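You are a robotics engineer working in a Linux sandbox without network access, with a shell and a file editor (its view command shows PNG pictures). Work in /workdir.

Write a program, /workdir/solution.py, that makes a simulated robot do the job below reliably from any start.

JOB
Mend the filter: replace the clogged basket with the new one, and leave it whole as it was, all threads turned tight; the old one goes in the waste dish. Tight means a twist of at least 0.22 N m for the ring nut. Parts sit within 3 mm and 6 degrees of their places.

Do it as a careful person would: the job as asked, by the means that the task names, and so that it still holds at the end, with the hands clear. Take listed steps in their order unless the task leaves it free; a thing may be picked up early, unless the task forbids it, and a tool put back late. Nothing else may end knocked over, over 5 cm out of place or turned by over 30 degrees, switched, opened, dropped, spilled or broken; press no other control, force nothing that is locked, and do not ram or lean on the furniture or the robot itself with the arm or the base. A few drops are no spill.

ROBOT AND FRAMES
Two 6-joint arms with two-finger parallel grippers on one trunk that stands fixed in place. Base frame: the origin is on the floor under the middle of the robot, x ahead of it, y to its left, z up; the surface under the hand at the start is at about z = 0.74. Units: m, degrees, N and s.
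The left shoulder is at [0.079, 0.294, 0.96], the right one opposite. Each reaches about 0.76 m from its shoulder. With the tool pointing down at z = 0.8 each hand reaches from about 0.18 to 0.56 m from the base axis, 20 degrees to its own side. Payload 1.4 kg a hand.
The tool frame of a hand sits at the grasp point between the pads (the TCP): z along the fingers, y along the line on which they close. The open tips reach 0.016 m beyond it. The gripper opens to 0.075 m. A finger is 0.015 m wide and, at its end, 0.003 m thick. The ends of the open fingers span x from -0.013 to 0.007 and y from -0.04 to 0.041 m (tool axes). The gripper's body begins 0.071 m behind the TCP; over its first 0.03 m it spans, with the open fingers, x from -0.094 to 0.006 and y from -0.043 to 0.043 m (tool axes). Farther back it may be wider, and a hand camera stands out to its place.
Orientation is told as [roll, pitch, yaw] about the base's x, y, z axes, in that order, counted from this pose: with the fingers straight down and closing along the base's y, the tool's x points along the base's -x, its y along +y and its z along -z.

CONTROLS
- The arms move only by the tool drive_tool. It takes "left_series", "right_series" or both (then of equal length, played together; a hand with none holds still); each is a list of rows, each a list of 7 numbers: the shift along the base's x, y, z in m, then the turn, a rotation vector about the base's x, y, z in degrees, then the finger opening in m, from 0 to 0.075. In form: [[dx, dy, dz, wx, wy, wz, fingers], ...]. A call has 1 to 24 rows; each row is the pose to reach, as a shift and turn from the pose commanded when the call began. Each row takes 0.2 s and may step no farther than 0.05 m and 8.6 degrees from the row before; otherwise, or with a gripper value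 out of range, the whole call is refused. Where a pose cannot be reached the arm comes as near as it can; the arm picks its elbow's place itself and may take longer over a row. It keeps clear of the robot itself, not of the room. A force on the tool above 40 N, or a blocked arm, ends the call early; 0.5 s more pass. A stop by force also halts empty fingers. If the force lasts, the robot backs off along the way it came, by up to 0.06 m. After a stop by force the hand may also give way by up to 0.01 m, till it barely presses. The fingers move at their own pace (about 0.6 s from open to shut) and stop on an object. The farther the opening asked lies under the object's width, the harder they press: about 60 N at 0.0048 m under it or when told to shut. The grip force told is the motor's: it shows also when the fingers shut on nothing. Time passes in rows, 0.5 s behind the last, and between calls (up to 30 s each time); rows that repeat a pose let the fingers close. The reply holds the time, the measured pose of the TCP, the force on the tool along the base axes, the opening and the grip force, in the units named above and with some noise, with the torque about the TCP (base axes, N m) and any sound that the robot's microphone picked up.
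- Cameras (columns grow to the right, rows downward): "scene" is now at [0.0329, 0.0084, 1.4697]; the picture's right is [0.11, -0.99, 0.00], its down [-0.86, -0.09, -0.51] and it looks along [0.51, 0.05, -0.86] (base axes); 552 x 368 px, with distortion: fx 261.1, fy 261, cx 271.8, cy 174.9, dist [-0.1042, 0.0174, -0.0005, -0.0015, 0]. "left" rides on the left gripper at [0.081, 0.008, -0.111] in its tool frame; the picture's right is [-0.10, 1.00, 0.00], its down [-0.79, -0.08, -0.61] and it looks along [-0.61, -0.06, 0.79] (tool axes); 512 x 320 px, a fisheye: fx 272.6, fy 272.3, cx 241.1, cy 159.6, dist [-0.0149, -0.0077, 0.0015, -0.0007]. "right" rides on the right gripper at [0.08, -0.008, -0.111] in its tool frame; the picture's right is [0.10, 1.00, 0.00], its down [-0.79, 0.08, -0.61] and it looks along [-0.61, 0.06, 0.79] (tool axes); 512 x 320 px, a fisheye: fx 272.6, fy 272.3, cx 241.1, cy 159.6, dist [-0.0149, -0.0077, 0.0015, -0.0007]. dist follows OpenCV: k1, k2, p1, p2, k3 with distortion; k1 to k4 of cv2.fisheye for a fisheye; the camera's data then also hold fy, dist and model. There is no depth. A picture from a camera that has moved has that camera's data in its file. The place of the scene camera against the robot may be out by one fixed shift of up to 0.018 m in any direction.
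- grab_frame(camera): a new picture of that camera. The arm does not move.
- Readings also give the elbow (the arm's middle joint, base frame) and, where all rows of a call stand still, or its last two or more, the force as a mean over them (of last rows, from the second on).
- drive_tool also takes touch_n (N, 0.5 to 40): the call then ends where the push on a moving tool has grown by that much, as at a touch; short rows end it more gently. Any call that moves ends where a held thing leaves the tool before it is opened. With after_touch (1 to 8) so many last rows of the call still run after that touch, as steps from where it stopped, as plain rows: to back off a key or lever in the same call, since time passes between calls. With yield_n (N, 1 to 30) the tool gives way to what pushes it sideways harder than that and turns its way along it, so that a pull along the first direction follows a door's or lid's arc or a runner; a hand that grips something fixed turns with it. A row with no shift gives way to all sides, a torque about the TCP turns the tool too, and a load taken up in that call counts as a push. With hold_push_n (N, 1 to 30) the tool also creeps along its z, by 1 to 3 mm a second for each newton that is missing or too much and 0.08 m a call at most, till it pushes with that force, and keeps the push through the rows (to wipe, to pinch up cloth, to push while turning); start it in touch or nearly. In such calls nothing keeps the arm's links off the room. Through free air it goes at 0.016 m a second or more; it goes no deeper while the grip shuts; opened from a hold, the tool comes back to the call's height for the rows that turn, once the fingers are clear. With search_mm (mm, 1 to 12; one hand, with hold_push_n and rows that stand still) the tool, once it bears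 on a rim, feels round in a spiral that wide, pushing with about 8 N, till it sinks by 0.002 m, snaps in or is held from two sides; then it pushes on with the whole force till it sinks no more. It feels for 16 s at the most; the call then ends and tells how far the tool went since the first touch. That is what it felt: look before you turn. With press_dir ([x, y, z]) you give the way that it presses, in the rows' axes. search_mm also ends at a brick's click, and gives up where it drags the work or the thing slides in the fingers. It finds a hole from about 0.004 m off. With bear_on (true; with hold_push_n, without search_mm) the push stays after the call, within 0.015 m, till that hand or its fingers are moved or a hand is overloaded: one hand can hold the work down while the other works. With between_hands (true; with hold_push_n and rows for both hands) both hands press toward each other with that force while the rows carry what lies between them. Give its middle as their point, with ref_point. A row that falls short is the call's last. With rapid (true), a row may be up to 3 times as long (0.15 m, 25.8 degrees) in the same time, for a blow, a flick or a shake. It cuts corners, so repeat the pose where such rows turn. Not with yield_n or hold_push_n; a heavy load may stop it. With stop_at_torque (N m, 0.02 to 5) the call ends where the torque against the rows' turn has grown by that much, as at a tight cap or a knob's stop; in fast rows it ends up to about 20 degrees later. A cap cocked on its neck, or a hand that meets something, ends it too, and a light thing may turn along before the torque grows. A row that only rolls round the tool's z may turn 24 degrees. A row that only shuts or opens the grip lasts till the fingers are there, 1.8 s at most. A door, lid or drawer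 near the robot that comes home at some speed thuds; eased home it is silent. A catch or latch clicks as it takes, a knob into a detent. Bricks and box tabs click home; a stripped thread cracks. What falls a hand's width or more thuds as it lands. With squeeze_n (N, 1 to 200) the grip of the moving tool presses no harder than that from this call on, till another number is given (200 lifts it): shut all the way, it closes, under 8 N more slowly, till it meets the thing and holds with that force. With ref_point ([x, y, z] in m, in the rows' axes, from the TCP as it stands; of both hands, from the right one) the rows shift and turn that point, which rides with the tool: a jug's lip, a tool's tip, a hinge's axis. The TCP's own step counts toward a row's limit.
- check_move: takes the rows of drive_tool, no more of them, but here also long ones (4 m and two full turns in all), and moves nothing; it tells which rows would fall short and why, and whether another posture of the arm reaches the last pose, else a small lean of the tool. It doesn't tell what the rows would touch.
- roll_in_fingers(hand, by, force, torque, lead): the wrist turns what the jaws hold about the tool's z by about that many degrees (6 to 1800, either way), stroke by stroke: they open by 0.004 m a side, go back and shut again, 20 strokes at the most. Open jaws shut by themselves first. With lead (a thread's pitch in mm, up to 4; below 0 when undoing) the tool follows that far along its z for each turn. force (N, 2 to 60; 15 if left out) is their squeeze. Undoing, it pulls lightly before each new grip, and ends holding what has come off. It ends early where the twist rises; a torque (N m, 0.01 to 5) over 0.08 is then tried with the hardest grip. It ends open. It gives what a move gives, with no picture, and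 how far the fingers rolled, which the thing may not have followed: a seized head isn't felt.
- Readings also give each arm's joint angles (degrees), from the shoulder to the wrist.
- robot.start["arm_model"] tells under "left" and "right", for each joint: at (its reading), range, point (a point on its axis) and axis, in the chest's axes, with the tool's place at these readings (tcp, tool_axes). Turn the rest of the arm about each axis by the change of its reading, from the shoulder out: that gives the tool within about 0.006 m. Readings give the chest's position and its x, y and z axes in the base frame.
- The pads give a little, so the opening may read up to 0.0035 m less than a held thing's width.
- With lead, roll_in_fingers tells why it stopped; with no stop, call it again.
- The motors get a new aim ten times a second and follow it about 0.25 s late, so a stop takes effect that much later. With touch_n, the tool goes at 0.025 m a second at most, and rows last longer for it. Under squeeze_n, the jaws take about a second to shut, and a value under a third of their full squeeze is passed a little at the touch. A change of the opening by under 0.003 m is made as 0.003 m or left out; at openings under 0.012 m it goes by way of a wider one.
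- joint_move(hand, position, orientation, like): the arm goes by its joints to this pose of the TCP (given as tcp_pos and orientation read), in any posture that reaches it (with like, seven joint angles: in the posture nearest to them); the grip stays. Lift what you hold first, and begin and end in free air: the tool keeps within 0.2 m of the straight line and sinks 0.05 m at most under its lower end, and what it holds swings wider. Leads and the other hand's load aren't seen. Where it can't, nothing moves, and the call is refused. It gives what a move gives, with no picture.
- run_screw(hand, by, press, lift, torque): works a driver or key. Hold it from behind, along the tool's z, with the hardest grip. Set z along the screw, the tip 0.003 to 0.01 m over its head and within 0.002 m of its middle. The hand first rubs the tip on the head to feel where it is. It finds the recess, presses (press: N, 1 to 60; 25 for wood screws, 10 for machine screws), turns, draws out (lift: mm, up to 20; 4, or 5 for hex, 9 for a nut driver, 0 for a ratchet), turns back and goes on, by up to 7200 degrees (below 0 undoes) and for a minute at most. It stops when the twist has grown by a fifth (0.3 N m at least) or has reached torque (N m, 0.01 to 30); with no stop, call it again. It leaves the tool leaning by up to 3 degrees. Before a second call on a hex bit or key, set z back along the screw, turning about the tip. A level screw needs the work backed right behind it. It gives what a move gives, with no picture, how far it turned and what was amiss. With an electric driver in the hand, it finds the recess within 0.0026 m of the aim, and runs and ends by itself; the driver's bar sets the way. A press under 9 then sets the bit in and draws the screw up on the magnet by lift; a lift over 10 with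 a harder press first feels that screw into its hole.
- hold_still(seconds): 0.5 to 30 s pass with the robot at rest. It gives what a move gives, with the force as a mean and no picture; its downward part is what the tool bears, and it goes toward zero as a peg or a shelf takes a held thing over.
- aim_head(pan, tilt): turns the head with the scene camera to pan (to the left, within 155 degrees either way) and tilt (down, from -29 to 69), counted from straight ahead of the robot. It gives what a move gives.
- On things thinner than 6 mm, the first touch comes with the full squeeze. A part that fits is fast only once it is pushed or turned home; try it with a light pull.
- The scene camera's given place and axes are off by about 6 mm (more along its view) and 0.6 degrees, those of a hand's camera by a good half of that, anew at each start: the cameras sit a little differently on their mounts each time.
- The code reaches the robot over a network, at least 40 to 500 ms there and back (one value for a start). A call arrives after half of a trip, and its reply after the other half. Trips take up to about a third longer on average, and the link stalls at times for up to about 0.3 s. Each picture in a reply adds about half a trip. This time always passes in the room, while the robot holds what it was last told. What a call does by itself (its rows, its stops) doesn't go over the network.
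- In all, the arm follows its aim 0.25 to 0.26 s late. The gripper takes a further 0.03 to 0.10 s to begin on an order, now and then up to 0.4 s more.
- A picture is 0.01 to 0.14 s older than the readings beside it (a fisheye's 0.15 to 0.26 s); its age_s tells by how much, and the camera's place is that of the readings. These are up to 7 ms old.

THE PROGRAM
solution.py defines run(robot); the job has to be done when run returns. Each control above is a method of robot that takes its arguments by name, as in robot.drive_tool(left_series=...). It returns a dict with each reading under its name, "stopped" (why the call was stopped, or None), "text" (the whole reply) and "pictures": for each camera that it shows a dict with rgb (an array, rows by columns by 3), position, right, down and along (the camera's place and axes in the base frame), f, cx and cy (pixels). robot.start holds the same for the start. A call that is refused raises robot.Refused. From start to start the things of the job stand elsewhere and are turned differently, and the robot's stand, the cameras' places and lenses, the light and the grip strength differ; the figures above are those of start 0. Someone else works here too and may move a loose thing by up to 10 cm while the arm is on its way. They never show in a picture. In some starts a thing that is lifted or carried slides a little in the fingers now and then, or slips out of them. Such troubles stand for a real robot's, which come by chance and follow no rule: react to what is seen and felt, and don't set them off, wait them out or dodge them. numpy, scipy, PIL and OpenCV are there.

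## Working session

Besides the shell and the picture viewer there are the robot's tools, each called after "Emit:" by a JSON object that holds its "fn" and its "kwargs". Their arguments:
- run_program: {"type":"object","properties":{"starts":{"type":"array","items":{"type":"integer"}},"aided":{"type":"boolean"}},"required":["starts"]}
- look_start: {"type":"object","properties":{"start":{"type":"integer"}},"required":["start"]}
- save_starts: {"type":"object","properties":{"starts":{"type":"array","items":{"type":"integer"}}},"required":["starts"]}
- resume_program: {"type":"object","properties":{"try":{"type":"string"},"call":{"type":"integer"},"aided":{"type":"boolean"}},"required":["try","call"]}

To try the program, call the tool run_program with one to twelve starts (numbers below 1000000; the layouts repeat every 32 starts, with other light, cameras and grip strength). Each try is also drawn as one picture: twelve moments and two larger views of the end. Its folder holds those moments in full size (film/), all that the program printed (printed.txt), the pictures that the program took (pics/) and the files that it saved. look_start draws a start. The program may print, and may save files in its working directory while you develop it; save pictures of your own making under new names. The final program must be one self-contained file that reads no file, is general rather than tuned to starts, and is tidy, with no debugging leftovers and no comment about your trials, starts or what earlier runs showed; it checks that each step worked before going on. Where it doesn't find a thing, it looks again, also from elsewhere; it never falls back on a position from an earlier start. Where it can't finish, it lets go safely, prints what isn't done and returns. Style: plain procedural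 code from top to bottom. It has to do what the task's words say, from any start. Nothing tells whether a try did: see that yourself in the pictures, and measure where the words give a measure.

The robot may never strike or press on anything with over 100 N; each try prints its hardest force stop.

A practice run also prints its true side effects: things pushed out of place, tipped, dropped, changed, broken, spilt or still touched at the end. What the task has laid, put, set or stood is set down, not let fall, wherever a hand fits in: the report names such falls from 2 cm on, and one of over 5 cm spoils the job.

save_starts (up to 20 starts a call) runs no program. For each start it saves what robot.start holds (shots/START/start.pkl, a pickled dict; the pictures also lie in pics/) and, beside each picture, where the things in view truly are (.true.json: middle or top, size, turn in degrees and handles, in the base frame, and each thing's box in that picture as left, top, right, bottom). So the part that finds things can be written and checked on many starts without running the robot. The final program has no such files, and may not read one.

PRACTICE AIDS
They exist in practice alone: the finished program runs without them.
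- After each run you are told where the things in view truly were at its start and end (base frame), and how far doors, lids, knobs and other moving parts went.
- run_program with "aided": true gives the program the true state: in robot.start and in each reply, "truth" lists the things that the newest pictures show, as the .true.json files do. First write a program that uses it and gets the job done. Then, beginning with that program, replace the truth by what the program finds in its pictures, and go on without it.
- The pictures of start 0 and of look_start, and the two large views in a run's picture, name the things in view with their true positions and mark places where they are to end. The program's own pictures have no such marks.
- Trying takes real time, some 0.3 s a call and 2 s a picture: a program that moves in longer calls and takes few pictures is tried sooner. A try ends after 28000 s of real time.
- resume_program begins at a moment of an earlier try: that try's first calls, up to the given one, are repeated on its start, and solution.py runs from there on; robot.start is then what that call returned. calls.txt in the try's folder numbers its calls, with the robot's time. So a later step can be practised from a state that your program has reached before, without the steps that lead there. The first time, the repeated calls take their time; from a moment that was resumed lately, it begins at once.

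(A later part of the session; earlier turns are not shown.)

```bash
cd /workdir && cat src/30_arm.py src/35_plan.py
```

```text
# ---------------------------------------------------------------- arms

def arm_pose(hand, q):
    """The tool's pose at these joint angles, and how it moves with each joint."""
    model = hand['model']
    R, t, axes, points = np.eye(3), np.zeros(3), [], []
    for j, angle in zip(JOINTS, q):
        axis, point = np.array(model['axis'][j]) / length(model['axis'][j]), np.array(model['point'][j])
        axes.append(R @ axis)
        points.append(R @ point + t)
        spin = turn(axis * (angle - model['at'][j] * DEG))
        t = t + R @ (point - spin @ point)
        R = R @ spin
    p = R @ model['tcp'] + t
    motion = np.vstack([np.cross(axes, p - np.array(points)).T, np.array(axes).T])
    return p + hand['chest'], R @ turn(turn_of(np.array(model['tool_axes']).T)), motion


def arm_angles(hand, p, R, q):
    """Joint angles near q for a tool pose, or None where it is out of comfortable reach."""
    low, high = np.array([hand['model']['range'][j] for j in JOINTS]).T * DEG
    low[2] = 22 * DEG
    scale = np.array([1, 1, 1, 0.3, 0.3, 0.3])
    for _ in range(40):
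        at, axes, motion = arm_pose(hand, q)
        miss = np.r_[p - at, turn_of(R @ axes.T)] * scale
        if length(miss) < 1e-5:
            return q
        motion = motion * scale[:, None]
        step = np.linalg.solve(motion.T @ motion + 2e-5 * np.eye(6), motion.T @ miss)
        q = np.clip(q + step * min(1, 0.4 / np.abs(step).max()), low + 2 * DEG, high - 2 * DEG)
    return None


def take_readings(hand, reply):
    side = hand['side']
    hand['q'] = np.array(reply[side + '_joint angles'])[JOINTS] * DEG
    hand['p'] = np.array(reply[side + '_tcp_pos'], float)
    hand['R'] = Rotation.from_euler('xyz', reply[side + '_orientation'], degrees=True).as_matrix() @ TOOL_DOWN
    hand['width'] = reply[side + '_width']
    hand['force'] = np.array(reply[side + '_wrist_force'], float)
    hand['torque'] = np.array(reply[side + '_torque'], float)


def lose_aim(hand):
    """Take the reading for the commanded pose, as after a call that ended early."""
    hand['aim'] = (hand['p'], hand['R'])
    hand['lag'] = (np.zeros(3), np.eye(3))


def new_hand(robot, side, bench):
    """All that is known of one arm. Its 'error' holds six joint offsets, a shift of the whole arm, and the
    filter unit's x, y and heading as this hand sees them; 'cov' is their covariance."""
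    hand = dict(robot=robot, side=side, model=robot.start['arm_model'][side], opening=WIDE, error=np.zeros(12),
                chest=np.array(robot.start['chest position'], float), held=None, bench=bench, mount=None)
    take_readings(hand, robot.start)
    hand['shoulder'] = np.array(hand['model']['point'][0]) + hand['chest']
    lose_aim(hand)
    hand['q_seen'] = hand['q']
    spread = np.diag(np.r_[np.array([0.8, 0.8, 0.8, 3, 3, 3]) * DEG, np.full(3, 6 * MM), np.zeros(3)])
    spread[6:9, :6] = -arm_pose(hand, hand['q'])[2][:3] @ spread[:6, :6]
    hand['cov'] = spread @ spread.T
    return hand


def true_pose(hand):
    """Where the tool really is, by its readings and the errors learnt from pictures."""
    p0, R0, _ = arm_pose(hand, hand['q'])
    p1, R1, _ = arm_pose(hand, hand['q'] + hand['error'][:6])
    return hand['p'] + p1 - p0 + hand['error'][6:9], R1 @ R0.T @ hand['R']


def tip_of(hand):
    p, R = true_pose(hand)
    return p + R @ TIP


def reading_for(hand, p, R):
    """The pose that will be read when the tool really is at p, R; None if that is out of reach."""
    offsets = hand['error'][:6]
    q = arm_angles(hand, p - hand['error'][6:9], R, hand['q'] + offsets)
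    if q is None:
        return None
    at, axes, _ = arm_pose(hand, q - offsets)
    return None if arm_angles(hand, at, axes, q) is None else (at, axes)


def posed(tip, heading, tilt=TILT):
    """The tool pose with the fingertips at this point, leaning forward along a heading."""
    R = turn(heading * UP) @ turn([0, -tilt, 0]) @ TOOL_DOWN
    return tip - R @ TIP, R


def heading_to(hand, point):
    return np.arctan2(point[1] - hand['shoulder'][1], point[0] - hand['shoulder'][0])


def rows_for(hand, aims):
    p0, R0 = hand['aim']
    return {hand['side'] + '_series': [np.r_[p - p0, turn_of(R @ R0.T) / DEG, hand['opening']].tolist() for p, R in aims]}


def can_take(hand, poses):
    """Whether the arm can take these true poses one after the other."""
    readings = [reading_for(hand, *pose) for pose in poses]
    return all(readings) and 'fall short' not in hand['robot'].check_move(**rows_for(hand, readings))['text']


def send(hand, aims, opening=None, **options):
    """Drive through these commanded poses; gives False if the arm stopped short."""
    if opening is not None:
        hand['opening'] = float(np.clip(opening, 0, WIDE))
    for first in range(0, len(aims), 24):
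        part = aims[first:first + 24]
        reply = hand['robot'].drive_tool(**rows_for(hand, part), **options)
        take_readings(hand, reply)
        hand['aim'] = part[-1]
        short = reply['stopped'] or 'out of reach' in reply['text']
        if short:
            lose_aim(hand)
        held = hand['held']
        if held and hand['width'] < PARTS[held['name']]['width'] - 4 * MM:
            raise Again('the %s slipped out of the fingers' % held['name'])
        if short:
            return False
    return True


def glide(hand, start, end, step, sweep=7.5 * DEG):
    """Poses in even steps from one pose to another, the fingertips keeping their distance from the shoulder."""
    (p0, R0), (p1, R1) = start, end
    tips = p0 + R0 @ TIP, p1 + R1 @ TIP
    swing = heading_to(hand, tips[1]) - heading_to(hand, tips[0])
    a, b = tips[0] - hand['shoulder'], turn(-swing * UP) @ (tips[1] - hand['shoulder'])
    spin = turn_of(turn(-swing * UP) @ R1 @ R0.T)
    count = int(max(1.1 * length(tips[1] - tips[0]) / step, (abs(swing) + length(spin)) / sweep)) + 1
    poses = []
    for share in np.arange(1, count + 1) / count:
        R = turn(share * swing * UP) @ turn(share * spin) @ R0
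        poses.append((hand['shoulder'] + turn(share * swing * UP) @ (a + share * (b - a)) - R @ TIP, R))
    return poses


def aim_for(hand, pose):
    """The pose to command so that the tool comes to this true pose."""
    reading = reading_for(hand, *pose)
    if reading is None:
        raise Failed('the %s hand cannot reach %s' % (hand['side'], np.round(pose[0], 3)))
    return reading[0] + hand['lag'][0], hand['lag'][1] @ reading[1]


def go(hand, pose, opening=None, step=0.035, rest=1):
    """Move to a true pose of the tool."""
    for _ in range(2):
        aim = aim_for(hand, pose)
        if send(hand, glide(hand, hand['aim'], aim, step) + [aim] * rest, opening):
            return
        if length(true_pose(hand)[0] - pose[0]) < 0.015:
            return
        if length(hand['force']) > 25:
            break
    raise Again('the %s hand did not get to %s' % (hand['side'], np.round(pose[0], 3)))


def settle(hand, pose, sideways=0.5 * MM, upright=1.0 * MM, point=TIP, tries=10):
    """Work the joints' friction off with small steps until a point of the tool is where the pose has it."""
    for _ in range(tries):
        p, R = true_pose(hand)
        miss = pose[0] + pose[1] @ point - p - R @ point
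        spin = turn_of(pose[1] @ R.T)
        if length(miss[:2]) < sideways and abs(miss[2]) < upright:
            break
        aim_p, aim_R = hand['aim']
        new_R = turn(0.3 * spin) @ aim_R
        send(hand, [(aim_p + aim_R @ point + 0.7 * miss - new_R @ point, new_R)])
    hand['lag'] = (hand['aim'][0] - hand['p'], hand['aim'][1] @ hand['R'].T)


def set_jaws(hand, opening, **options):
    send(hand, [hand['aim']] * 2, opening, **options)


def place_view(hand, view):
    p, R = true_pose(hand)
    return dict(view, p=p + R @ hand['mount'][0], R=R @ hand['mount'][1])


def look(hand):
    """A new picture from the hand's camera, at its true pose and with the gripper blocked out."""
    view = place_view(hand, view_of(hand['robot'].grab_frame(camera=hand['side'])['pictures'][hand['side']]))
    return block_gripper(view, *true_pose(hand), hand['width'])


def unit_pose(hand):
    x, y, heading = hand['error'][9:]
    return np.array([x, y, TABLE]), turn(heading * UP)


def sight_unit(hand, view, shape, moved=0.0):
    """Learn the arm's errors and the unit's place from a picture of the unit; gives the fit, or None.
    moved (mm) is how far the unit may have gone since it was last seen."""
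    way = min(length(hand['q'] - hand['q_seen']) / (40 * DEG), 1.5) + 0.1
    drift = np.r_[np.array([0.05, 0.08, 0.08, 0.2, 0.2, 0.2]) * DEG, np.full(3, 0.6 * MM)] * np.sqrt(way)
    cov = hand['cov'] + np.diag(np.r_[drift, moved * MM, moved * MM, moved * 0.6 * DEG] ** 2 + 1e-14)
    root = np.linalg.cholesky(cov)
    p, R = unit_pose(hand)
    motion = arm_pose(hand, hand['q'] + hand['error'][:6])[2]
    effect = np.zeros((6, 12))
    effect[:3, :6] = -motion[:3] - np.cross(motion[3:].T, p - true_pose(hand)[0]).T
    effect[3:, :6] = -motion[3:]
    effect[:3, 6:9] = -np.eye(3)
    effect[[0, 1, 5], [9, 10, 11]] = 1
    fit = fit_shape(view, shape, p, R, effect @ root, 4)
    if fit is None or fit['match'] < 0.5 or fit['count'] < 50:
        return None
    hand['error'] = hand['error'] + root @ fit['z']
    fit = refine(place_view(hand, view), lambda at, axes: outline(place_view(hand, view), shape, at, axes),
                 *unit_pose(hand), effect @ root, np.zeros(12)) or fit
    hand['error'] = hand['error'] + root @ fit['z']
    hand['cov'] = root @ fit['left'] @ root.T
    hand['q_seen'] = hand['q']
    return fit


# ---------------------------------------------------------------- finding things

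def park(hand):
    """Out of the way of the head's camera and of the other arm."""
    side = np.sign(hand['shoulder'][1])
    rise(hand, 0.2)
    go(hand, posed(over(hand['shoulder'] + 0.27 * level(side * 38 * DEG), 0.24), side * 30 * DEG, 15 * DEG), rest=0)


def rise(hand, height):
    """Straight up, till the fingertips are at least this high over the table."""
    p, R = true_pose(hand)
    lack = TABLE + height - tip_of(hand)[2]
    if lack > 3 * MM:
        back = next((back for back in np.arange(0, 0.1, 0.02) * -1
                     if reading_for(hand, p + lack * UP + back * level(heading_to(hand, p)), R)), 0)
        go(hand, (p + lack * UP + back * level(heading_to(hand, p)), R), step=0.015, rest=0)


def unit_shape(bench):
    """The unit with those parts on it that show."""
    mounted = bench['mounted']
    shown = [name for name in mounted if name in ('ring nut', 'dome') or 'dome' not in mounted]
    return UNIT + [piece for name in shown for piece in raised(PARTS[name]['shape'], mounted[name])]


def survey(hand):
    """Find the unit, the dish, the tray and the bare table with the head's camera."""
    robot, bench = hand['robot'], hand['bench']
    park(hand)
    for pan, tilt in ((10, 55), (0, 48), (20, 62)):
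        robot.aim_head(pan=pan, tilt=tilt)
        view = view_of(robot.grab_frame(camera='scene')['pictures']['scene'])
        unit = search(view, WHOLE, patches(view, 2, 0.08), HEADINGS, 10)
        dish = search(view, DISH, patches(view, 0, 0.015)[:2], HEADINGS, 5)
        trays = [middle for middle in patches(view, 2, FLOOR) if unit and length((middle - unit['p'])[:2]) > 0.1]
        if unit and dish and trays:
            break
    else:
        raise Failed('the filter, the dish and the tray are not all to be seen')
    hand['error'][9:] = unit['p'][0], unit['p'][1], heading_of(unit['R'])
    bench.update(dish=over(dish['p'], 0), tray=over(trays[0], 0), shift=np.zeros(3))
    bench['room'], bench['apart'] = map_table(view, [(unit['p'], 0.097, 0.05), (unit['p'], 0.03, 0.136),
                                                     (dish['p'], 0.07, 0.027), (trays[0], 0.065, 0.096)])


def view_from(hand, point, swing=0.0, back=0.12, height=0.2, tilt=10 * DEG):
    """Take the hand to where its camera has a point of the table in view, and look."""
    heading = heading_to(hand, point) + swing
    tip = over(point - back * level(heading), height + (PARTS[hand['held']['name']]['grip'] if hand['held'] else 0))
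    radius = length((tip - hand['shoulder'])[:2])
    tip += (np.clip(radius, 0.22, 0.48) - radius) * level(heading_to(hand, tip))
    poses = [posed(tip, heading, tilt + more * DEG) for more in (0, 8, 16, 24)]
    rise(hand, tip[2] - TABLE - 0.03)
    go(hand, next((pose for pose in poses if reading_for(hand, *pose)), poses[-1]), step=0.04)
    return look(hand)


def find_mount(hand):
    """Where the hand's camera sits on the tool, from the open fingers in its picture."""
    for tilt in (0, 15 * DEG, 30 * DEG):
        if tilt:
            go(hand, posed(tip_of(hand), heading_to(hand, tip_of(hand)), tilt))
        view = view_of(hand['robot'].grab_frame(camera=hand['side'])['pictures'][hand['side']])
        fit = fit_edges(view, finger_edges, hand['p'], hand['R'], doubt(3.5, 3.5, 3.5, 0.2, 0.2), 5)
        if fit and fit['match'] > 0.7:
            hand['mount'] = ((view['p'] - fit['p']) @ fit['R'], fit['R'].T @ view['R'])
            return
    raise Failed('the %s camera does not show its fingers' % hand['side'])


def find_unit(hand, moved):
    """Learn the unit's place and the arm's errors by looking at it from three sides."""
    shape = unit_shape(hand['bench'])
    sightings = 0
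    for swing, back, height, tilt in [(0, 0.12, 0.2, 10), (30, 0.08, 0.16, 30), (-30, 0.08, 0.16, 30)] * 2:
        if not sightings:
            back, height, tilt = 0.12, 0.2, 10
        view = view_from(hand, unit_pose(hand)[0], swing * DEG, back, height, tilt * DEG)
        fit = sight_unit(hand, view, shape, 1.0 if sightings else moved)
        if not fit:
            sightings = 0
            fit = search(view, shape, around(unit_pose(hand)[0], 0.12), HEADINGS)
            if fit:
                hand['error'][9:] = fit['p'][0], fit['p'][1], heading_of(fit['R'])
                fit = sight_unit(hand, view, shape, 6)
        sightings += fit is not None
        if sightings == 3:
            return
    raise Failed('the filter unit is not to be found')


def find_part(hand, name, near):
    """Find a part that stands on the table or the tray."""
    bench = hand['bench']
    bench['places'].pop(name, None)
    for swing, back in ((0, 0.14), (35 * DEG, 0.1), (-35 * DEG, 0.1), (0, 0.22)):
        view = view_from(hand, near, swing, back)
        view = dict(view, solids=solids_of(hand))
        for radius in (0.06, 0.16):
            places = [place for place in around(over(near, FLOOR / 2), radius)
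                      if all(length((place - foot)[:2]) > 0.035 for foot in bench['places'].values())]
            fit = search(view, PARTS[name]['shape'], places)
            if fit and fit['match'] > 0.7:
                bench['places'][name] = fit['p']
                return
    raise Failed('the %s is not to be found' % name)


def find_dish(hand):
    bench = hand['bench']
    for swing, back in ((0, 0.14), (30 * DEG, 0.14), (-30 * DEG, 0.14)):
        view = view_from(hand, bench['dish'], swing, back, 0.13, 20 * DEG)
        view = dict(view, solids=solids_of(hand))
        for radius in (0, 0.13):
            fit = search(view, DISH, around(bench['dish'], radius), HEADINGS)
            if fit and fit['match'] > 0.65:
                bench['dish'] = over(fit['p'], 0)
                return fit
    raise Failed('the waste dish is not to be found')


# ---------------------------------------------------------------- room to work

HAND = np.array([(x, side * y, z) for side in (-1, 1) for x, y, z in (
    (7.5, 40, 16), (-5.5, 40, 16), (7.5, 45, -15), (-27, 45, -15), (7.5, 60, -50), (-51, 60, -50), (7.5, 64, -63),
    (7.5, 15, -71), (-94, 43, -71), (-94, 15, -71), (55, 15, -90), (106, 15, -86), (106, 36, -86))]) * MM


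def obstacles(hand, without=None):
    """Upright cylinders round the known things, as rows of x, y, radius and top."""
    bench = hand['bench']
    p, R = unit_pose(hand)
    things = [(p + 0.04 * R[:, 0], 0.068, 0.054), (p - 0.04 * R[:, 0], 0.068, 0.054),
              (p, 0.032, 0.136 if bench['mounted'] else 0.086), (bench['dish'], 0.07, 0.027), (bench['tray'], 0.065, 0.011)]
    things += [(foot, PARTS[name]['radius'], PARTS[name]['height']) for name, foot in bench['places'].items()
               if name != without]
    return np.array([(foot[0], foot[1], radius, foot[2] + height) for foot, radius, height in things])


def map_value(bench, key, points):
    """The least that one of the table's maps holds at these points."""
    cells = np.round((np.reshape(points, (-1, 3)) - bench['shift'] - GRID[0, 0])[:, :2] / CELL).astype(int)
    return bench[key][tuple(np.clip(cells, 0, np.array(GRID.shape[:2]) - 1).T)].min()


def gap(things, points):
    """How far these points stay from the things."""
    points = np.reshape(points, (-1, 1, 3))
    aside = np.linalg.norm(points[..., :2] - things[:, :2], axis=2) - things[:, 2]
    return np.maximum(aside, points[..., 2] - things[:, 3]).min()


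def hand_gap(hand, things, name, foot, heading, tilt=TILT):
    """How far the open hand stays from other things while it grips a part that stands here."""
    p, R = posed(foot + PARTS[name]['grip'] * UP, heading, tilt)
    points = p + HAND @ R.T
    return min(gap(things, np.vstack([points, points - 0.025 * level(heading) + 0.015 * UP])),
               map_value(hand['bench'], 'apart', points))


def reaches(hand, name, foot, heading, tilt=TILT):
    """Whether the hand can grip a part that stands here and lift it."""
    part = PARTS[name]
    tips = [over(foot, part['carry'] + part['grip'] + 0.005), foot - 0.035 * level(heading) + part['height'] * UP,
            foot - 0.012 * level(heading) + (part['grip'] - 0.01) * UP]
    return can_take(hand, [posed(tip, heading, tilt) for tip in tips])


def way_to_grip(hand, name):
    """The heading and tilt at which the hand has room to grip a standing part."""
    foot, things = hand['bench']['places'][name], obstacles(hand, name)
    ways = [(heading_to(hand, foot) + swing * DEG, tilt * DEG) for tilt in (30, 40, 20, 46)
            for swing in (0, 20, -20, 40, -40, 60, -60)]
    ways.sort(key=lambda way: -min(hand_gap(hand, things, name, foot, *way), 0.012))
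    for way in ways:
        if hand_gap(hand, things, name, foot, *way) > 0 and reaches(hand, name, foot, *way):
            return way
    raise Failed('the %s hand cannot get at the %s' % (hand['side'], name))


def free_spot(hand, name, other=None):
    """A place on the table for a part, where the other hand, if one is given, can take it too."""
    bench, things, start = hand['bench'], obstacles(hand, name), tip_of(hand)
    radius = PARTS[name]['radius']
    spots = []
    for reach in np.arange(0.3, 0.57, 0.02):
        for heading in np.arange(-70, 60, 2.5) * DEG:
            spot = over(hand['shoulder'] + reach * level(heading), 0)
            room = min(map_value(bench, 'room', spot) - 0.01, gap(things, spot)) - radius
            if room < 0.005 or other and length((spot - other['shoulder'])[:2]) > 0.57:
                continue
            way = glide(hand, posed(start, heading), posed(spot, heading), 0.03)[2:] + [posed(spot, heading)]
            gaps = [hand_gap(one, things, name, spot, heading_to(one, spot)) for one in (hand, other) if one]
            room = min(room, *gaps, map_value(bench, 'apart', [p for p, _ in way]) - 0.05, 0.04)
            spots.append((room - 0.06 * abs(reach - 0.47) - 0.02 * abs(heading), spot))
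    for _, spot in sorted(spots, key=lambda entry: -entry[0]):
        if all(reaches(one, name, spot, heading_to(one, spot)) for one in (hand, other) if one):
            return spot
    raise Failed('there is no room for the ' + name)
```

```bash
cd /workdir && cat src/40_handling.py
```

```text
# ---------------------------------------------------------------- handling parts

def held_pose(hand):
    """Where the foot of the held part is, and the part's axes."""
    p, R = true_pose(hand)
    return p + R @ hand['held']['p'], R @ hand['held']['R']


def solids_of(hand, unit=True, without=None):
    """The unit and the parts, as things that hide others."""
    p, R = unit_pose(hand)
    feet = dict(hand['bench']['places'], **{name: p + height * UP for name, height in hand['bench']['mounted'].items()})
    solids = placed(UNIT, p, R) if unit else []
    for name, foot in feet.items():
        if name != without:
            solids += placed(PARTS[name]['shape'], foot, R)
    if hand['held'] and hand['held']['name'] != without:
        solids += placed(PARTS[hand['held']['name']]['shape'], *held_pose(hand))
    return solids


def sight_part(hand, view, name, p, R, spread):
    """The pose of a part near where it is expected, or None if the picture doesn't show it there."""
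    view = dict(place_view(hand, view), solids=solids_of(hand, without=name))
    fit = fit_shape(view, PARTS[name]['shape'], p, R, spread, 4)
    return fit if fit and fit['match'] > 0.55 and fit['count'] >= 20 else None


def sight_held(hand, view):
    """Learn how the part sits in the fingers now. It can slide, and swing about the line on which they close."""
    held = hand['held']
    foot, axes = held_pose(hand)
    tool = true_pose(hand)[1]
    across, ahead = tool[:, 1], np.cross(tool[:, 1], UP)
    lever = foot - tip_of(hand)
    fits = []
    for slide, swing in ((1.0, 0.7), (5.0, 5.0)):
        shifts = [np.r_[way * size * MM, 0, 0, 0] for way, size in ((UP, slide), (ahead, 0.5 + slide / 4), (across, 0.6))]
        turns = [np.r_[np.cross(way, lever), way] * size * DEG for way, size in ((across, swing), (ahead, 0.7))]
        fits.append(sight_part(hand, view, held['name'], foot, axes, np.array(shifts + turns).T))
    tight, loose = fits
    fit = tight if tight and (not loose or loose['score'] < tight['score'] + 5) else loose
    if fit:
        held.update(p=(fit['p'] - true_pose(hand)[0]) @ tool, R=tool.T @ fit['R'])
    return fit


def sight_all(hand, moved=0.3):
    """One picture for the held part and the unit."""
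    for doubted in (moved, 4):
        view = look(hand)
        if hand['held']:
            sight_held(hand, view)
        if sight_unit(hand, dict(view, solids=solids_of(hand, unit=False)), UNIT, doubted):
            return view
    hand['bench']['astray'] = True
    raise Again('the filter unit is not where it was')


def mounted_height(hand, view, name, error):
    """How high the foot of a part on the unit is, or None if it isn't seen there."""
    foot = over(unit_pose(hand)[0], hand['bench']['mounted'][name])
    fit = sight_part(hand, view, name, foot, np.eye(3), doubt(0.5, 0.5, error, 0.8))
    return fit and fit['p'][2] - TABLE


def carrying(hand, foot):
    """The tool pose that holds the part upright with its foot at this point."""
    held = hand['held']
    R = posed(foot, heading_to(hand, foot), held['tilt'])[1]
    lean = np.cross(R @ held['R'][:, 2], UP)
    R = turn(lean * np.clip(length(lean) / DEG - 1, 0, 1)) @ R
    return foot - R @ held['p'], R


def nudge(hand, shift):
    p, R = hand['aim']
    return send(hand, [(p + shift, R)])


def sag(hand):
    """How far the command lies below the tool."""
    return hand['p'][2] - hand['aim'][0][2]


def lower(hand, target, step, steer):
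    """Lower the held part's foot in steps to the height of the target; gives False if something bears it earlier.
    The tool has to be on its way down already."""
    free = sag(hand)
    while held_pose(hand)[0][2] > target[2]:
        foot = held_pose(hand)[0]
        if not nudge(hand, steer * (target - foot) * [1, 1, 0] - step * UP):
            return False
        trace(hand, target)
        if foot[2] - held_pose(hand)[0][2] > 0.7 * step:
            free = sag(hand)
        elif sag(hand) > free + 4 * MM:
            return False
    return True


def lift(hand, height, step):
    """Straight up with the held part, till its foot is this high."""
    p, R = true_pose(hand)
    lack = TABLE + height - held_pose(hand)[0][2]
    if lack > 3 * MM:
        go(hand, (p + lack * UP, R), step=step, rest=0)


def grip(hand, name, foot, tilt):
    """Close the fingers, which stand round the part, and note how it sits in them."""
    part = PARTS[name]
    p, R = true_pose(hand)
    set_jaws(hand, 0, squeeze_n=part['squeeze'])
    if abs(hand['width'] - part['width']) > 3 * MM:
        set_jaws(hand, WIDE)
        raise Again('the fingers did not get hold of the ' + name)
    hand['held'] = dict(name=name, tilt=tilt, p=(foot - p) @ R, R=R.T)
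    hand['held']['p'][1] = 0
    hand['bench']['mounted'].pop(name, None)
    hand['bench']['places'].pop(name, None)


def release(hand):
    """Open the fingers; if something is in their way, first draw them out of it."""
    hand['held'] = None
    set_jaws(hand, WIDE)
    if hand['width'] < WIDE - 8 * MM:
        set_jaws(hand, hand['width'] - 4 * MM)
        nudge(hand, 0.02 * UP)
        set_jaws(hand, WIDE)


def reach_round(hand, height, heading):
    """Bring the open fingers down on both sides of the parts on the unit."""
    if length((tip_of(hand) - unit_pose(hand)[0])[:2]) > 0.012:
        rise(hand, 0.155)
        go(hand, posed(over(unit_pose(hand)[0] - 0.02 * level(heading), 0.155), heading), WIDE)
        sight_all(hand, 1.0)
    go(hand, posed(over(unit_pose(hand)[0], height), heading), WIDE, step=0.015)
    return sight_all(hand, 1.0)


def take_off(hand, name):
    """Grip the top part on the unit and draw it straight out."""
    part, height = PARTS[name], hand['bench']['mounted'][name]
    heading = heading_to(hand, unit_pose(hand)[0])
    reach_round(hand, height + part['grip'] + 0.004, heading)
    foot = over(unit_pose(hand)[0], height)
    settle(hand, posed(foot + part['grip'] * UP, heading), 0.8 * MM, 1.1 * MM)
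    grip(hand, name, foot, TILT)
    draw_out(hand)


def draw_out(hand):
    lift(hand, PARTS[hand['held']['name']]['carry'], 0.005)
    sight_all(hand)


def fetch(hand, name):
    """Grip and lift a part that stands on the table or the tray."""
    part, places = PARTS[name], hand['bench']['places']
    heading, tilt = way_to_grip(hand, name)
    rise(hand, 0.155)
    go(hand, posed(over(places[name] - 0.025 * level(heading), 0.155), heading, tilt), WIDE, rest=0)
    for back, height, error in ((0.025, part['height'] + 0.014, 8), (0, part['grip'] + 0.004, 2)):
        go(hand, posed(places[name] - back * level(heading) + height * UP, heading, tilt), step=0.015)
        fit = sight_part(hand, look(hand), name, places[name], np.eye(3), doubt(error, error, 1 + error / 4, 0.4))
        if not fit:
            hand['bench']['missing'][name] = places.pop(name)
            raise Again('the %s is not where it was' % name)
        places[name] = fit['p']
    settle(hand, posed(fit['p'] + part['grip'] * UP, heading, tilt), 0.8 * MM, 1.1 * MM)
    grip(hand, name, fit['p'], tilt)
    lift(hand, part['carry'], 0.012)


def set_down(hand, spot):
    """Stand the held part on a spot and let go."""
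    name = hand['held']['name']
    lift(hand, PARTS[name]['carry'] - 0.01, 0.012)
    go(hand, carrying(hand, over(spot, PARTS[name]['carry'])), rest=0)
    go(hand, carrying(hand, spot + 0.035 * UP), step=0.02)
    sight_held(hand, look(hand))
    go(hand, carrying(hand, spot + 0.004 * UP), step=0.005)
    if lower(hand, spot - 0.015 * UP, 2.5 * MM, 0):
        raise Again('nothing bears the ' + name)
    hand['bench']['places'][name] = held_pose(hand)[0]
    release(hand)


def pass_gate(hand, gate):
    """Steer the held part's foot past the place at this height where it could catch."""
    for attempt in range(7):
        aside = min(attempt // 2, 1) * 0.8 * MM * level(attempt * 144 * DEG)
        if attempt:
            go(hand, carrying(hand, held_pose(hand)[0] + 0.016 * UP), step=0.004, rest=0)
        go(hand, carrying(hand, over(unit_pose(hand)[0] + aside, gate + 0.009)), step=0.005)
        sight_all(hand)
        tr(hand['robot'], hand['held']['name'], 'unit')
        if lower(hand, over(unit_pose(hand)[0] + aside, gate - 0.003), 1.5 * MM, 0.8):
            return
        log('CAUGHT')
        sight_all(hand)
        trace(hand, unit_pose(hand)[0])
    raise Failed('the %s does not go in' % hand['held']['name'])


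def put_on(hand):
    """Lower the held part into its place on the unit, let go, and see that it sits there."""
    name, mounted = hand['held']['name'], hand['bench']['mounted']
    part = PARTS[name]
    lift(hand, part['carry'] - 0.01, 0.012)
    go(hand, carrying(hand, over(unit_pose(hand)[0], part['carry'])))
    sight_all(hand, 1.0)
    for gate in sorted(set(part['gates']), reverse=True):
        pass_gate(hand, gate)
    lower(hand, over(unit_pose(hand)[0], part['seat'] + 0.006), 6 * MM, 0)
    lower(hand, over(unit_pose(hand)[0], part['seat'] - 0.008), 2.5 * MM, 0)
    mounted[name] = max(held_pose(hand)[0][2] - TABLE, part['seat'])
    release(hand)
    height = mounted_height(hand, sight_all(hand), name, 2)
    log('SEATED', name, mounted[name] * 1e3, height and height * 1e3, part['seat'] * 1e3); tr(hand['robot'], name, 'unit')
    if (height or mounted[name]) > part['seat'] + 2.5 * MM:
        mounted[name] = height or mounted[name]
        raise Again('the %s does not sit right' % name)
    mounted[name] = part['seat']
```

```bash
cd /workdir && cat src/50_job.py dev.py
```

```text
# ---------------------------------------------------------------- the ring nut

SWEEP = 40 * DEG    # a stroke runs from this far on one side of the arm's own direction to as far on the other


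def swing(hand, height, start, end, step, opening, **options):
    """Set the fingers, then turn the hand about the unit's axis."""
    middle = over(unit_pose(hand)[0], height)
    angles = heading_to(hand, middle) + np.linspace(start, end, int(np.ceil(abs(end - start) / step - 1e-6)) + 1)[1:]
    aims = [aim_for(hand, posed(middle, angle)) for angle in angles]
    send(hand, [hand['aim']] * int(opening != hand['opening']) + aims, opening, **options)


def stand_at_nut(hand, side):
    """Stand the open fingers round the nut for a stroke from this side, and note how high the nut is."""
    mounted, grip_height = hand['bench']['mounted'], PARTS['ring nut']['grip']
    heading = heading_to(hand, unit_pose(hand)[0]) + side
    if length(tip_of(hand) - over(unit_pose(hand)[0], mounted['ring nut'] + grip_height)) > 0.012:
        reach_round(hand, 0.105, heading)
        view = reach_round(hand, mounted['ring nut'] + grip_height + 0.002, heading)
    else:
        view = sight_all(hand, 1.0)
    mounted['ring nut'] = mounted_height(hand, view, 'ring nut', 1.5) or mounted['ring nut']
    log('NUT', mounted['ring nut'] * 1e3, 'unit', hand['error'][9:11] * 1e3, hand['error'][11] / DEG); tr(hand['robot'], 'ring nut', 'unit')
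    settle(hand, posed(over(unit_pose(hand)[0], mounted['ring nut'] + grip_height), heading), 1 * MM, 2 * MM)
    return tip_of(hand)[2] - TABLE


def nut_comes_off(hand):
    """Try the gripped nut with a light pull; if it comes, the hand holds it from then on."""
    mounted = hand['bench']['mounted']
    before = mounted['ring nut']
    nudge(hand, 0.006 * UP + sag(hand) * UP)
    nudge(hand, 0.006 * UP)
    mounted['ring nut'] = tip_of(hand)[2] - TABLE - PARTS['ring nut']['grip']
    height = mounted_height(hand, sight_all(hand), 'ring nut', 3)
    log('PULL', before * 1e3, mounted['ring nut'] * 1e3, height and height * 1e3); tr(hand['robot'], 'ring nut', 'unit')
    mounted['ring nut'] = before
    if height and height > PARTS['ring nut']['seat'] + 2.5 * MM:
        grip(hand, 'ring nut', over(unit_pose(hand)[0], height), TILT)
        return True
    nudge(hand, -0.009 * UP)
    return False


def unscrew(hand):
    """Undo the nut stroke by stroke and lift it off."""
    nut = PARTS['ring nut']
    for stroke in range(24):
        height = stand_at_nut(hand, -SWEEP)
        swing(hand, height + 0.5 * MM, -SWEEP, SWEEP, 5 * DEG, 0, squeeze_n=nut['squeeze'])
        state(hand, 'turn')
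        if (hand['bench']['mounted']['ring nut'] > nut['seat'] - 0.7 * MM or stroke > 13) and nut_comes_off(hand):
            draw_out(hand)
            return
        swing(hand, height, SWEEP, -SWEEP, 8 * DEG, WIDE)
    raise Failed('the ring nut does not come off')


def tighten(hand):
    """Screw the nut down, the last part in short steps till it resists with about twice the twist asked for."""
    mounted, squeeze = hand['bench']['mounted'], PARTS['ring nut']['squeeze']
    twists = []
    height = tip_of(hand)[2] - TABLE
    swing(hand, height, 0, SWEEP, 8 * DEG, WIDE)
    for _ in range(26):
        height = stand_at_nut(hand, SWEEP)
        steps = 8 if mounted['ring nut'] < NUT_DOWN + 0.9 * MM else 1
        angles = np.linspace(SWEEP, -SWEEP, steps + 1)
        for start, end in zip(angles, angles[1:]):
            swing(hand, height - 4 * MM, start, end, 5 * DEG, 0, squeeze_n=squeeze)
            state(hand, 'turn')
            twists.append(hand['torque'][2])
            if steps > 1 and twists[-1] > np.median(twists) + 0.38:
                set_jaws(hand, WIDE)
                return
        swing(hand, height, -SWEEP, SWEEP, 8 * DEG, WIDE)
    raise Failed('the ring nut does not get tight')


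# ---------------------------------------------------------------- the job

def recover(hand):
    """After a step went wrong, find out where things are now."""
    bench, held = hand['bench'], hand['held']
    if held and hand['width'] < PARTS[held['name']]['width'] - 4 * MM:
        bench['missing'][held['name']] = held_pose(hand)[0]
        look(hand); tr(hand['robot'], held['name'])
        release(hand)
    if bench['astray']:
        find_unit(hand, 4)
        bench['astray'] = False
    for name, near in list(bench['missing'].items()):
        foot = over(unit_pose(hand)[0], PARTS[name]['seat'])
        if length((near - foot)[:2]) < 0.03:
            view = view_from(hand, foot, 0, 0.04, 0.155, TILT)
            fit = sight_part(hand, view, name, foot, np.eye(3), doubt(1.5, 1.5, 4, 2))
            if fit and fit['match'] > 0.65:
                bench['mounted'][name] = fit['p'][2] - TABLE
        if name not in bench['mounted']:
            find_part(hand, name, near)
        del bench['missing'][name]


def persist(hand, step, *arguments):
    """Do a step, with further tries where it goes wrong."""
    for attempt in range(5):
        try:
            if attempt:
                recover(hand)
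            log('==', step.__name__, [a for a in arguments if isinstance(a, str)])
            return step(hand, *arguments)
        except Again as trouble:
            reason = str(trouble)
            log('AGAIN', reason)
            print('Trying again: %s.' % reason)
    raise Failed(reason)


def pick(hand, name):
    """Get a part into the hand, wherever it is."""
    if hand['held']:
        return
    if name not in hand['bench']['mounted']:
        fetch(hand, name)
    elif name == 'ring nut':
        unscrew(hand)
    else:
        take_off(hand, name)


def put_aside(hand, name):
    if name not in hand['bench']['places']:
        pick(hand, name)
        set_down(hand, free_spot(hand, name))


def put_back(hand, name):
    if abs(hand['bench']['mounted'].get(name, 0) - PARTS[name]['seat']) > 2.5 * MM:
        pick(hand, name)
        put_on(hand)


def dish_spot(hand):
    """Where in the dish this hand can stand the old basket, or None if it is too far."""
    dish = hand['bench']['dish']
    heading = heading_to(hand, dish)
    spots = [over(dish - back * level(heading), FLOOR) for back in (0, 0.01, 0.018)]
    tilt = hand['held']['tilt'] if hand['held'] else TILT
    return next((spot for spot in spots if reaches(hand, 'clogged basket', spot, heading, tilt)), None)


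def throw_away(hand, other):
    """Stand the old basket in the dish, or where the other hand can take it there; gives whether it is in the dish."""
    pick(hand, 'clogged basket')
    if dish_spot(hand) is not None or not other:
        find_dish(hand)
    spot = dish_spot(hand)
    if spot is None and not other:
        raise Failed('the waste dish is out of reach')
    set_down(hand, free_spot(hand, 'clogged basket', other) if spot is None else spot)
    return spot is not None


def get_ready(hand):
    """Learn the hand's errors, and where the filter and the new basket are."""
    bench = hand['bench']
    survey(hand)
    expected = unit_pose(hand)[0]
    find_unit(hand, 12)
    shift = unit_pose(hand)[0] - expected
    if length(shift) < 0.04:
        bench.update(shift=shift, dish=bench['dish'] + shift, tray=bench['tray'] + shift)
    find_part(hand, 'new basket', bench['tray'])


def change_baskets(left, right):
    if not persist(left, throw_away, right):
        park(left)
        right['error'][9:] = left['error'][9:]
        persist(right, find_unit, 2)
        persist(right, throw_away, None)
        park(right)
    persist(left, put_back, 'new basket')


def let_go(hand):
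    """Stand whatever the hand holds on the table and take the hand away."""
    try:
        if hand['held']:
            lift(hand, PARTS[hand['held']['name']]['carry'], 0.005)
            set_down(hand, free_spot(hand, hand['held']['name']))
    except (Failed, Again, hand['robot'].Refused):
        pass
    try:
        release(hand)
        park(hand)
    except (Failed, Again, hand['robot'].Refused):
        print('The %s hand could not be taken away.' % hand['side'])


def run(robot):
    robot = Spy(robot)
    mounted = {name: PARTS[name]['seat'] for name in COVERS + ['clogged basket']}
    bench = dict(mounted=dict(mounted, **{'ring nut': NUT_DOWN}), places={}, missing={}, astray=False)
    left, right = new_hand(robot, 'left', bench), new_hand(robot, 'right', bench)
    to_do = ['open the filter', 'change the baskets', 'put the filter together', 'tighten the ring nut']
    try:
        find_mount(left)
        find_mount(right)
        park(right)
        persist(left, get_ready)
        for name in COVERS:
            persist(left, put_aside, name)
        to_do.pop(0)
        change_baskets(left, right)
        to_do.pop(0)
        for name in reversed(COVERS):
            persist(left, put_back, name)
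        to_do.pop(0)
        persist(left, tighten)
        look(left); tr(robot, 'ring nut', 'unit')
        print('The filter is mended.')
    except (Failed, Again, robot.Refused) as trouble:
        log('FAILED', trouble)
        print('Stopped: %s. Still to do: %s.' % (trouble, ', '.join(to_do)))
    let_go(left)
    let_go(right)
# ---- development hooks
import pickle as _pk, time as _tm, re
_TXT = open('text.txt', 'w')
_LOG = open('log.txt', 'w')
_N = [0]
_CALL = [0]
def log(*a):
    print('[%d]' % _CALL[0], *[np.round(x, 4) if isinstance(x, (np.ndarray, float)) else x for x in a], file=_LOG, flush=True)
class Spy:
    def __init__(s, robot):
        s.r = robot; s.start = robot.start; s.Refused = robot.Refused; s.last = robot.start; s.truth = {}
        s.note(robot.start)
    def note(s, r):
        for t in r.get('truth', []):
            if 'centre' in t: s.truth[t['name']] = t
    def __getattr__(s, name):
        def call(**k):
            r = getattr(s.r, name)(**k); _CALL[0] += 1; s.note(r)
            if name == 'grab_frame':
                s.pic = r; s.n = _CALL[0]
                if k['camera'] == 'scene': _pk.dump(dict(pic=r['pictures']['scene'], truth=r.get('truth')), open('scene.pkl', 'wb'))
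            elif name == 'check_move':
                if 'every' not in r['text']: log('  check', r['text'][:110])
            else:
                s.last = r
                if r['stopped']: log('STOP', r['stopped'])
                print('[%d]' % _CALL[0], name, {a: b for a, b in k.items() if 'series' not in a}, [len(b) for a, b in k.items() if 'series' in a], '\n' + r['text'], file=_TXT, flush=True)
                for line in r['text'].split('\n'):
                    if not re.match(r'(time|(left|right)_[a-z_ ]*|(left|right) joints allow[^:]*|chest [a-z]*|head pan, tilt):', line): log('TEXT', line)
            return r
        return call
def state(hand, tag=''):
    p, R = true_pose(hand); e = Rotation.from_matrix(R @ TOOL_DOWN.T).as_euler('xyz', degrees=True)
    r = hand['robot'].last
    log(tag, 't', r['time'], 'tip', np.round(tip_of(hand) * 1e3, 1), np.round(e, 1), 'aim-read', np.round((hand['aim'][0] - hand['p']) * 1e3, 1), np.round(turn_of(hand['aim'][1] @ hand['R'].T) / DEG, 1), 'F', hand['force'], 'T', hand['torque'], 'w', hand['width'], r[hand['side'] + '_finger_force'])
_look = look
def look(hand):
    v = _look(hand); rb = hand['robot']; v['n'] = rb.n
    _pk.dump(dict(pic=rb.pic['pictures'][hand['side']], truth=rb.pic.get('truth'), hand={k: x for k, x in hand.items() if k != 'robot'}), open('look_%04d.pkl' % rb.n, 'wb'))
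    return v
_QUIET = [0]
_fit_shape = fit_shape
def fit_shape(view, shape, p, R, spread, *a, **k):
    f = _fit_shape(view, shape, p, R, spread, *a, **k)
    if _QUIET[0]: return f
    _pk.dump((view.get('n'), view['p'], view['R'], (np.packbits(view['blocked']), view['solids']), shape, p, R, spread, f), open('fits.pkl', 'ab'))
    if f: log('  fit', len(shape), 'match %.2f n %d |z| %.1f' % (f['match'], f['count'], length(f['z'])), 'd', np.round((f['p'] - p) * 1e3, 1), np.round(turn_of(f['R'] @ R.T) / DEG, 1))
    else: log('  fit None')
    return f
TN = {'dome': 'filter dome', 'strainer': 'coarse strainer', 'unit': 'suction filter unit', 'dish': 'waste dish'}
def tr(robot, *names):
    for n in names:
        t = robot.truth.get(TN.get(n, n))
        if t: log('   truth', n, np.array(t['centre']) * 1e3, t['yaw'], t['tilt'])
def stroke0(hand, centre, a0, a1, rise=0.0, **kw):
    n = int(abs(a1 - a0) / (5 * DEG)) + 1
    aims = [aim_for(hand, posed(centre + UP * rise * (i + 1) / n, a0 + (a1 - a0) * (i + 1) / n)) for i in range(n)]
    return send(hand, aims, **kw)
def trace(hand, target):
    foot, axes = held_pose(hand); a = heading_to(hand, foot); M = turn(a * UP)
    log('    foot', np.round(((foot - target) @ M)[:2] * 1e3, 1), 'z %.1f' % ((foot[2] - TABLE) * 1e3), 'lag', np.round((hand['aim'][0] - hand['p']) @ M * 1e3, 1), 'lean', np.round((axes[:, 2] @ M)[:2] / DEG, 1), 'F', np.round(hand['force'] @ M, 1))
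_search = search
def search(view, shape, places, *a):
    _QUIET[0] = 1; t0 = _tm.process_time(); f = _search(view, shape, places, *a); _QUIET[0] = 0
    _pk.dump((view.get('n'), view['p'], view['R'], (np.packbits(view['blocked']), view['solids']), shape, places[0] if places else None, np.eye(3), None, f), open('fits.pkl', 'ab'))
    log('  search', len(shape), len(places), '%.1fs' % (_tm.process_time() - t0), *(('match %.2f n %d' % (f['match'], f['count']), f['p'] * 1e3, heading_of(f['R']) / DEG) if f else ('None',)))
    return f
```

```bash
cd /workdir && ls runs | tail -30; for d in runs/019*; do echo "#### $d"; grep -E "AGAIN|FAILED|STOP|CAUGHT|TEXT" $d/log.txt | head -12; done
```

```text
012_start4
012_start5
012_start6
012_start7
012_start8
012_start9
013_start4
014_start4
015_start4
016_start1
016_start23
017_start0
017_start12
017_start24
017_start3
017_start5
017_start9
018_start0
019_start32
019_start34
019_start38
019_start39
019_start40
019_start42
019_start43
019_start45
019_start46
019_start47
019_start48
019_start49
#### runs/019_start32
[309] AGAIN the dome is not where it was
#### runs/019_start34
[73] FAILED row 2 steps farther than a row can; nothing moved
#### runs/019_start38
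#### runs/019_start39
#### runs/019_start40
[335] CAUGHT
[359] AGAIN the dome is not where it was
#### runs/019_start42
[296] AGAIN the splash cone is not where it was
#### runs/019_start43
#### runs/019_start45
#### runs/019_start46
[205] STOP stopped in row 8 (right hand): the held thing left the tool; the commanded pose is now the measured one
[205] TEXT stopped in row 8 (right hand): the held thing left the tool; the commanded pose is now the measured one
[205] AGAIN the clogged basket slipped out of the fingers
[294] CAUGHT
#### runs/019_start47
[70] FAILED row 2 steps farther than a row can; nothing moved
#### runs/019_start48
#### runs/019_start49
[99] STOP stopped in row 4 (left hand): the held thing left the tool; the commanded pose is now the measured one
[99] TEXT stopped in row 4 (left hand): the held thing left the tool; the commanded pose is now the measured one
[99] AGAIN the dome slipped out of the fingers
[110] FAILED the dome is not to be found
```

```bash
cd /workdir && grep -vE "^\[[0-9]+\] +(fit)" runs/019_start34/log.txt | tail -16 | cut -c1-250; echo; grep -vE "^\[[0-9]+\] +(fit)" runs/019_start47/log.txt | tail -12 | cut -c1-250; grep -A12 -E "^\[7[0-3]\]" runs/019_start34/text.txt | grep -vE "right_|chest|head" | cut -c1-200
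```

```text
[58] NUT 69.3277 unit [513.3923  90.9041] 81.577
[58]    truth ring nut [516.  87. 821.] -31.0 0
[58]    truth unit [516.  87. 783.] -98.0 0
[59] turn t 138.4 tip [512.6  88.8 813.8] [  0.2 -30.   13.5] aim-read [ 1.6  1.8 -2.5] [-0.3  0.2  1.3] F [ 1.3 -1.3  1.3] T [ 0.4   0.22 -0.04] w 0.0607 18.2
[61] NUT 69.8106 unit [512.8351  90.3734] 81.4026
[61]    truth ring nut [516.  87. 821.] 47.0 0
[61]    truth unit [516.  87. 783.] -98.0 0
[65] turn t 150.4 tip [511.4  89.4 815.3] [  0.2 -30.   13.3] aim-read [ 0.4  1.7 -0.3] [-0.2  0.3  1.4] F [ 0.4 -1.   0.2] T [ 0.48  0.22 -0.03] w 0.0615 17.6
[67] NUT 70.363 unit [513.8265  90.5906] 81.4732
[67]    truth ring nut [516.  87. 822.] 126.0 0
[67]    truth unit [516.  87. 783.] -98.0 0
[69] turn t 160.5 tip [513.2  89.8 817. ] [ -0.  -29.5  13.7] aim-read [ 0.7  1.8 -3. ] [ 0.3 -0.1  1.3] F [ 0.5 -1.8  1.2] T [ 0.36  0.14 -0.09] w 0.0607 17.6
[72] PULL 70.363 73.6013 70.4182
[72]    truth ring nut [514.  87. 822.] -155.0 0
[72]    truth unit [514.  87. 783.] -99.0 0
[73] FAILED row 2 steps farther than a row can; nothing moved

[62] NUT 69.8443 unit [493.131  154.0512] 82.5481
[62]    truth ring nut [494. 152. 821.] 52.0 0
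[62]    truth unit [494. 152. 783.] -96.0 0
[63] turn t 133.9 tip [491.3 152.7 813.8] [  0.4 -29.7  19.9] aim-read [ 2.3  1.6 -1.4] [-0.4 -0.1  1.1] F [-2.4  0.   0.5] T [ 0.25  0.04 -0.07] w 0.0615 16.0
[65] NUT 70.4092 unit [492.5891 153.1248] 82.0653
[65]    truth ring nut [494. 152. 822.] 130.0 0
[65]    truth unit [494. 152. 783.] -96.0 0
[66] turn t 142.3 tip [491.4 152.6 813.7] [ -0.1 -29.4  19.8] aim-read [ 1.8  1.2 -1.9] [-0.  -0.1  1.4] F [ 1.2 -1.7 -1. ] T [ 0.32  0.25 -0.06] w 0.0609 16.5
[69] PULL 70.4092 70.6529 70.3398
[69]    truth ring nut [492. 151. 822.] -151.0 0
[69]    truth unit [492. 151. 783.] -98.0 0
[70] FAILED row 2 steps farther than a row can; nothing moved
[70] drive_tool {} [1] 
time: 161.6
left_tcp_pos: [0.5094, 0.0892, 0.8301]
left_orientation: [0.9, -27.4, 11.0]
left_wrist_force: [-1.2, -0.3, -5.2]
left_torque: [0.25, 0.09, -0.05]
left_width: 0.0607
left_finger_force: 18.1
left_joint angles: [28.1, 44.0, 0.0, 79.0, 35.7, 107.6, 36.0]
left_elbow: [0.2391, 0.2039, 1.1502]
--
[71] drive_tool {} [1] 
time: 162.6
left_tcp_pos: [0.5073, 0.0893, 0.8306]
left_orientation: [0.9, -26.8, 11.4]
left_wrist_force: [-0.3, 1.0, -6.2]
left_torque: [0.1, 0.04, -0.07]
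left_width: 0.0607
left_finger_force: 17.4
left_joint angles: [28.1, 44.0, 0.0, 78.7, 36.5, 107.5, 36.6]
left_elbow: [0.2391, 0.2039, 1.1502]
--
[73] drive_tool {} [1] 
time: 164.2
left_tcp_pos: [0.5074, 0.0893, 0.8298]
left_orientation: [1.0, -26.8, 11.5]
left_wrist_force: [-1.1, 0.5, -1.4]
left_torque: [-0.01, 0.03, -0.06]
left_width: 0.0607
left_finger_force: 17.8
left_joint angles: [28.1, 44.1, 0.0, 78.7, 36.5, 107.5, 36.6]
left_elbow: [0.2398, 0.2042, 1.1499]
```

```bash
cd /workdir && for r in 32:309 40:359 42:296; do d=runs/019_start${r%:*}; n=${r#*:}; echo "### $d"; awk -F'[][]' -v n=$n '$2>=n-6 && $2<=n+8' $d/log.txt | cut -c1-200; done
```

```text
### runs/019_start32
[304]   fit 6 match 0.82 n 231 |z| 0.7 d [ 0.2 -0.4  0.2] [-0.  -0.1 -0. ]
[304]   fit 1 match 0.92 n 122 |z| 0.4 d [ 0.1 -0.1 -0.4] [ 0.1 -0.2  0. ]
[304] SEATED splash cone 104.2516 103.8729 103.7
[304]    truth splash cone [410. 139. 853.] -48.0 0
[304]    truth unit [409. 139. 783.] -46.0 0
[304] == put_back ['dome']
[309]   fit 1 match 0.39 n 114 |z| 3.8 d [25.4 16.5  1.3] [0.  0.2 0. ]
[309] AGAIN the dome is not where it was
[312]   search 1 13 0.2s match 0.86 n 70 [367.3199 424.8698 742.4429] 0.0004
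[312] == put_back ['dome']
[316]   fit 1 match 0.78 n 123 |z| 2.1 d [ 6.1  0.2 -4. ] [0.5 0.2 0. ]
### runs/019_start40
[354]   fit 6 match 0.74 n 314 |z| 1.3 d [0.1 0.6 0.2] [-0.  -0.   0.1]
[354]   fit 1 match 0.92 n 108 |z| 1.4 d [ 0.4 -0.3 -0.1] [0.5 0.7 0. ]
[354] SEATED splash cone 103.7 103.6183 103.7
[354]    truth splash cone [512.  84. 853.] -90.0 0
[354]    truth unit [511.  84. 783.] -87.0 0
[354] == put_back ['dome']
[359]   fit 1 match 0.32 n 106 |z| 3.7 d [ 26.2 -13.2  -0.4] [0.1 0.2 0. ]
[359] AGAIN the dome is not where it was
[362]   search 1 12 0.2s match 0.64 n 38 [394.1966 604.8413 742.7109] 0.0001
[362]   search 1 85 1.3s match 0.64 n 38 [394.1966 604.8413 742.7109] 0.0001
[364]   search 1 12 0.2s match 0.66 n 60 [400.8189 604.2197 742.3305] 0.0
[364]   search 1 85 1.3s match 0.66 n 60 [400.8189 604.2197 742.3305] 0.0
[366]   search 1 12 0.2s match 0.87 n 67 [394.6813 608.4062 742.0756] 0.0001
[366] == put_back ['dome']
### runs/019_start42
[291]   fit 6 match 0.75 n 353 |z| 1.4 d [ 0.2  1.  -0.1] [0.1 0.  0.1]
[291]   fit 1 match 0.81 n 74 |z| 1.4 d [ 0.2  0.1 -0.1] [1.  0.4 0. ]
[291] SEATED strainer 60.0 59.9055 60.0
[291]    truth strainer [444. 169. 822.] -85.0 0
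[291]    truth unit [444. 169. 783.] -81.0 0
[291] == put_back ['splash cone']
[296]   fit 1 match 0.29 n 92 |z| 1.6 d [ 4.7 11.6  0.1] [-0.   0.1  0. ]
[296] AGAIN the splash cone is not where it was
[299]   search 1 13 0.2s match 0.79 n 46 [396.012  382.1416 742.6158] 0.0
[299] == put_back ['splash cone']
[303]   fit 1 match 0.95 n 95 |z| 0.9 d [ 2.3 -0.7 -2.3] [0.1 0.  0. ]
```

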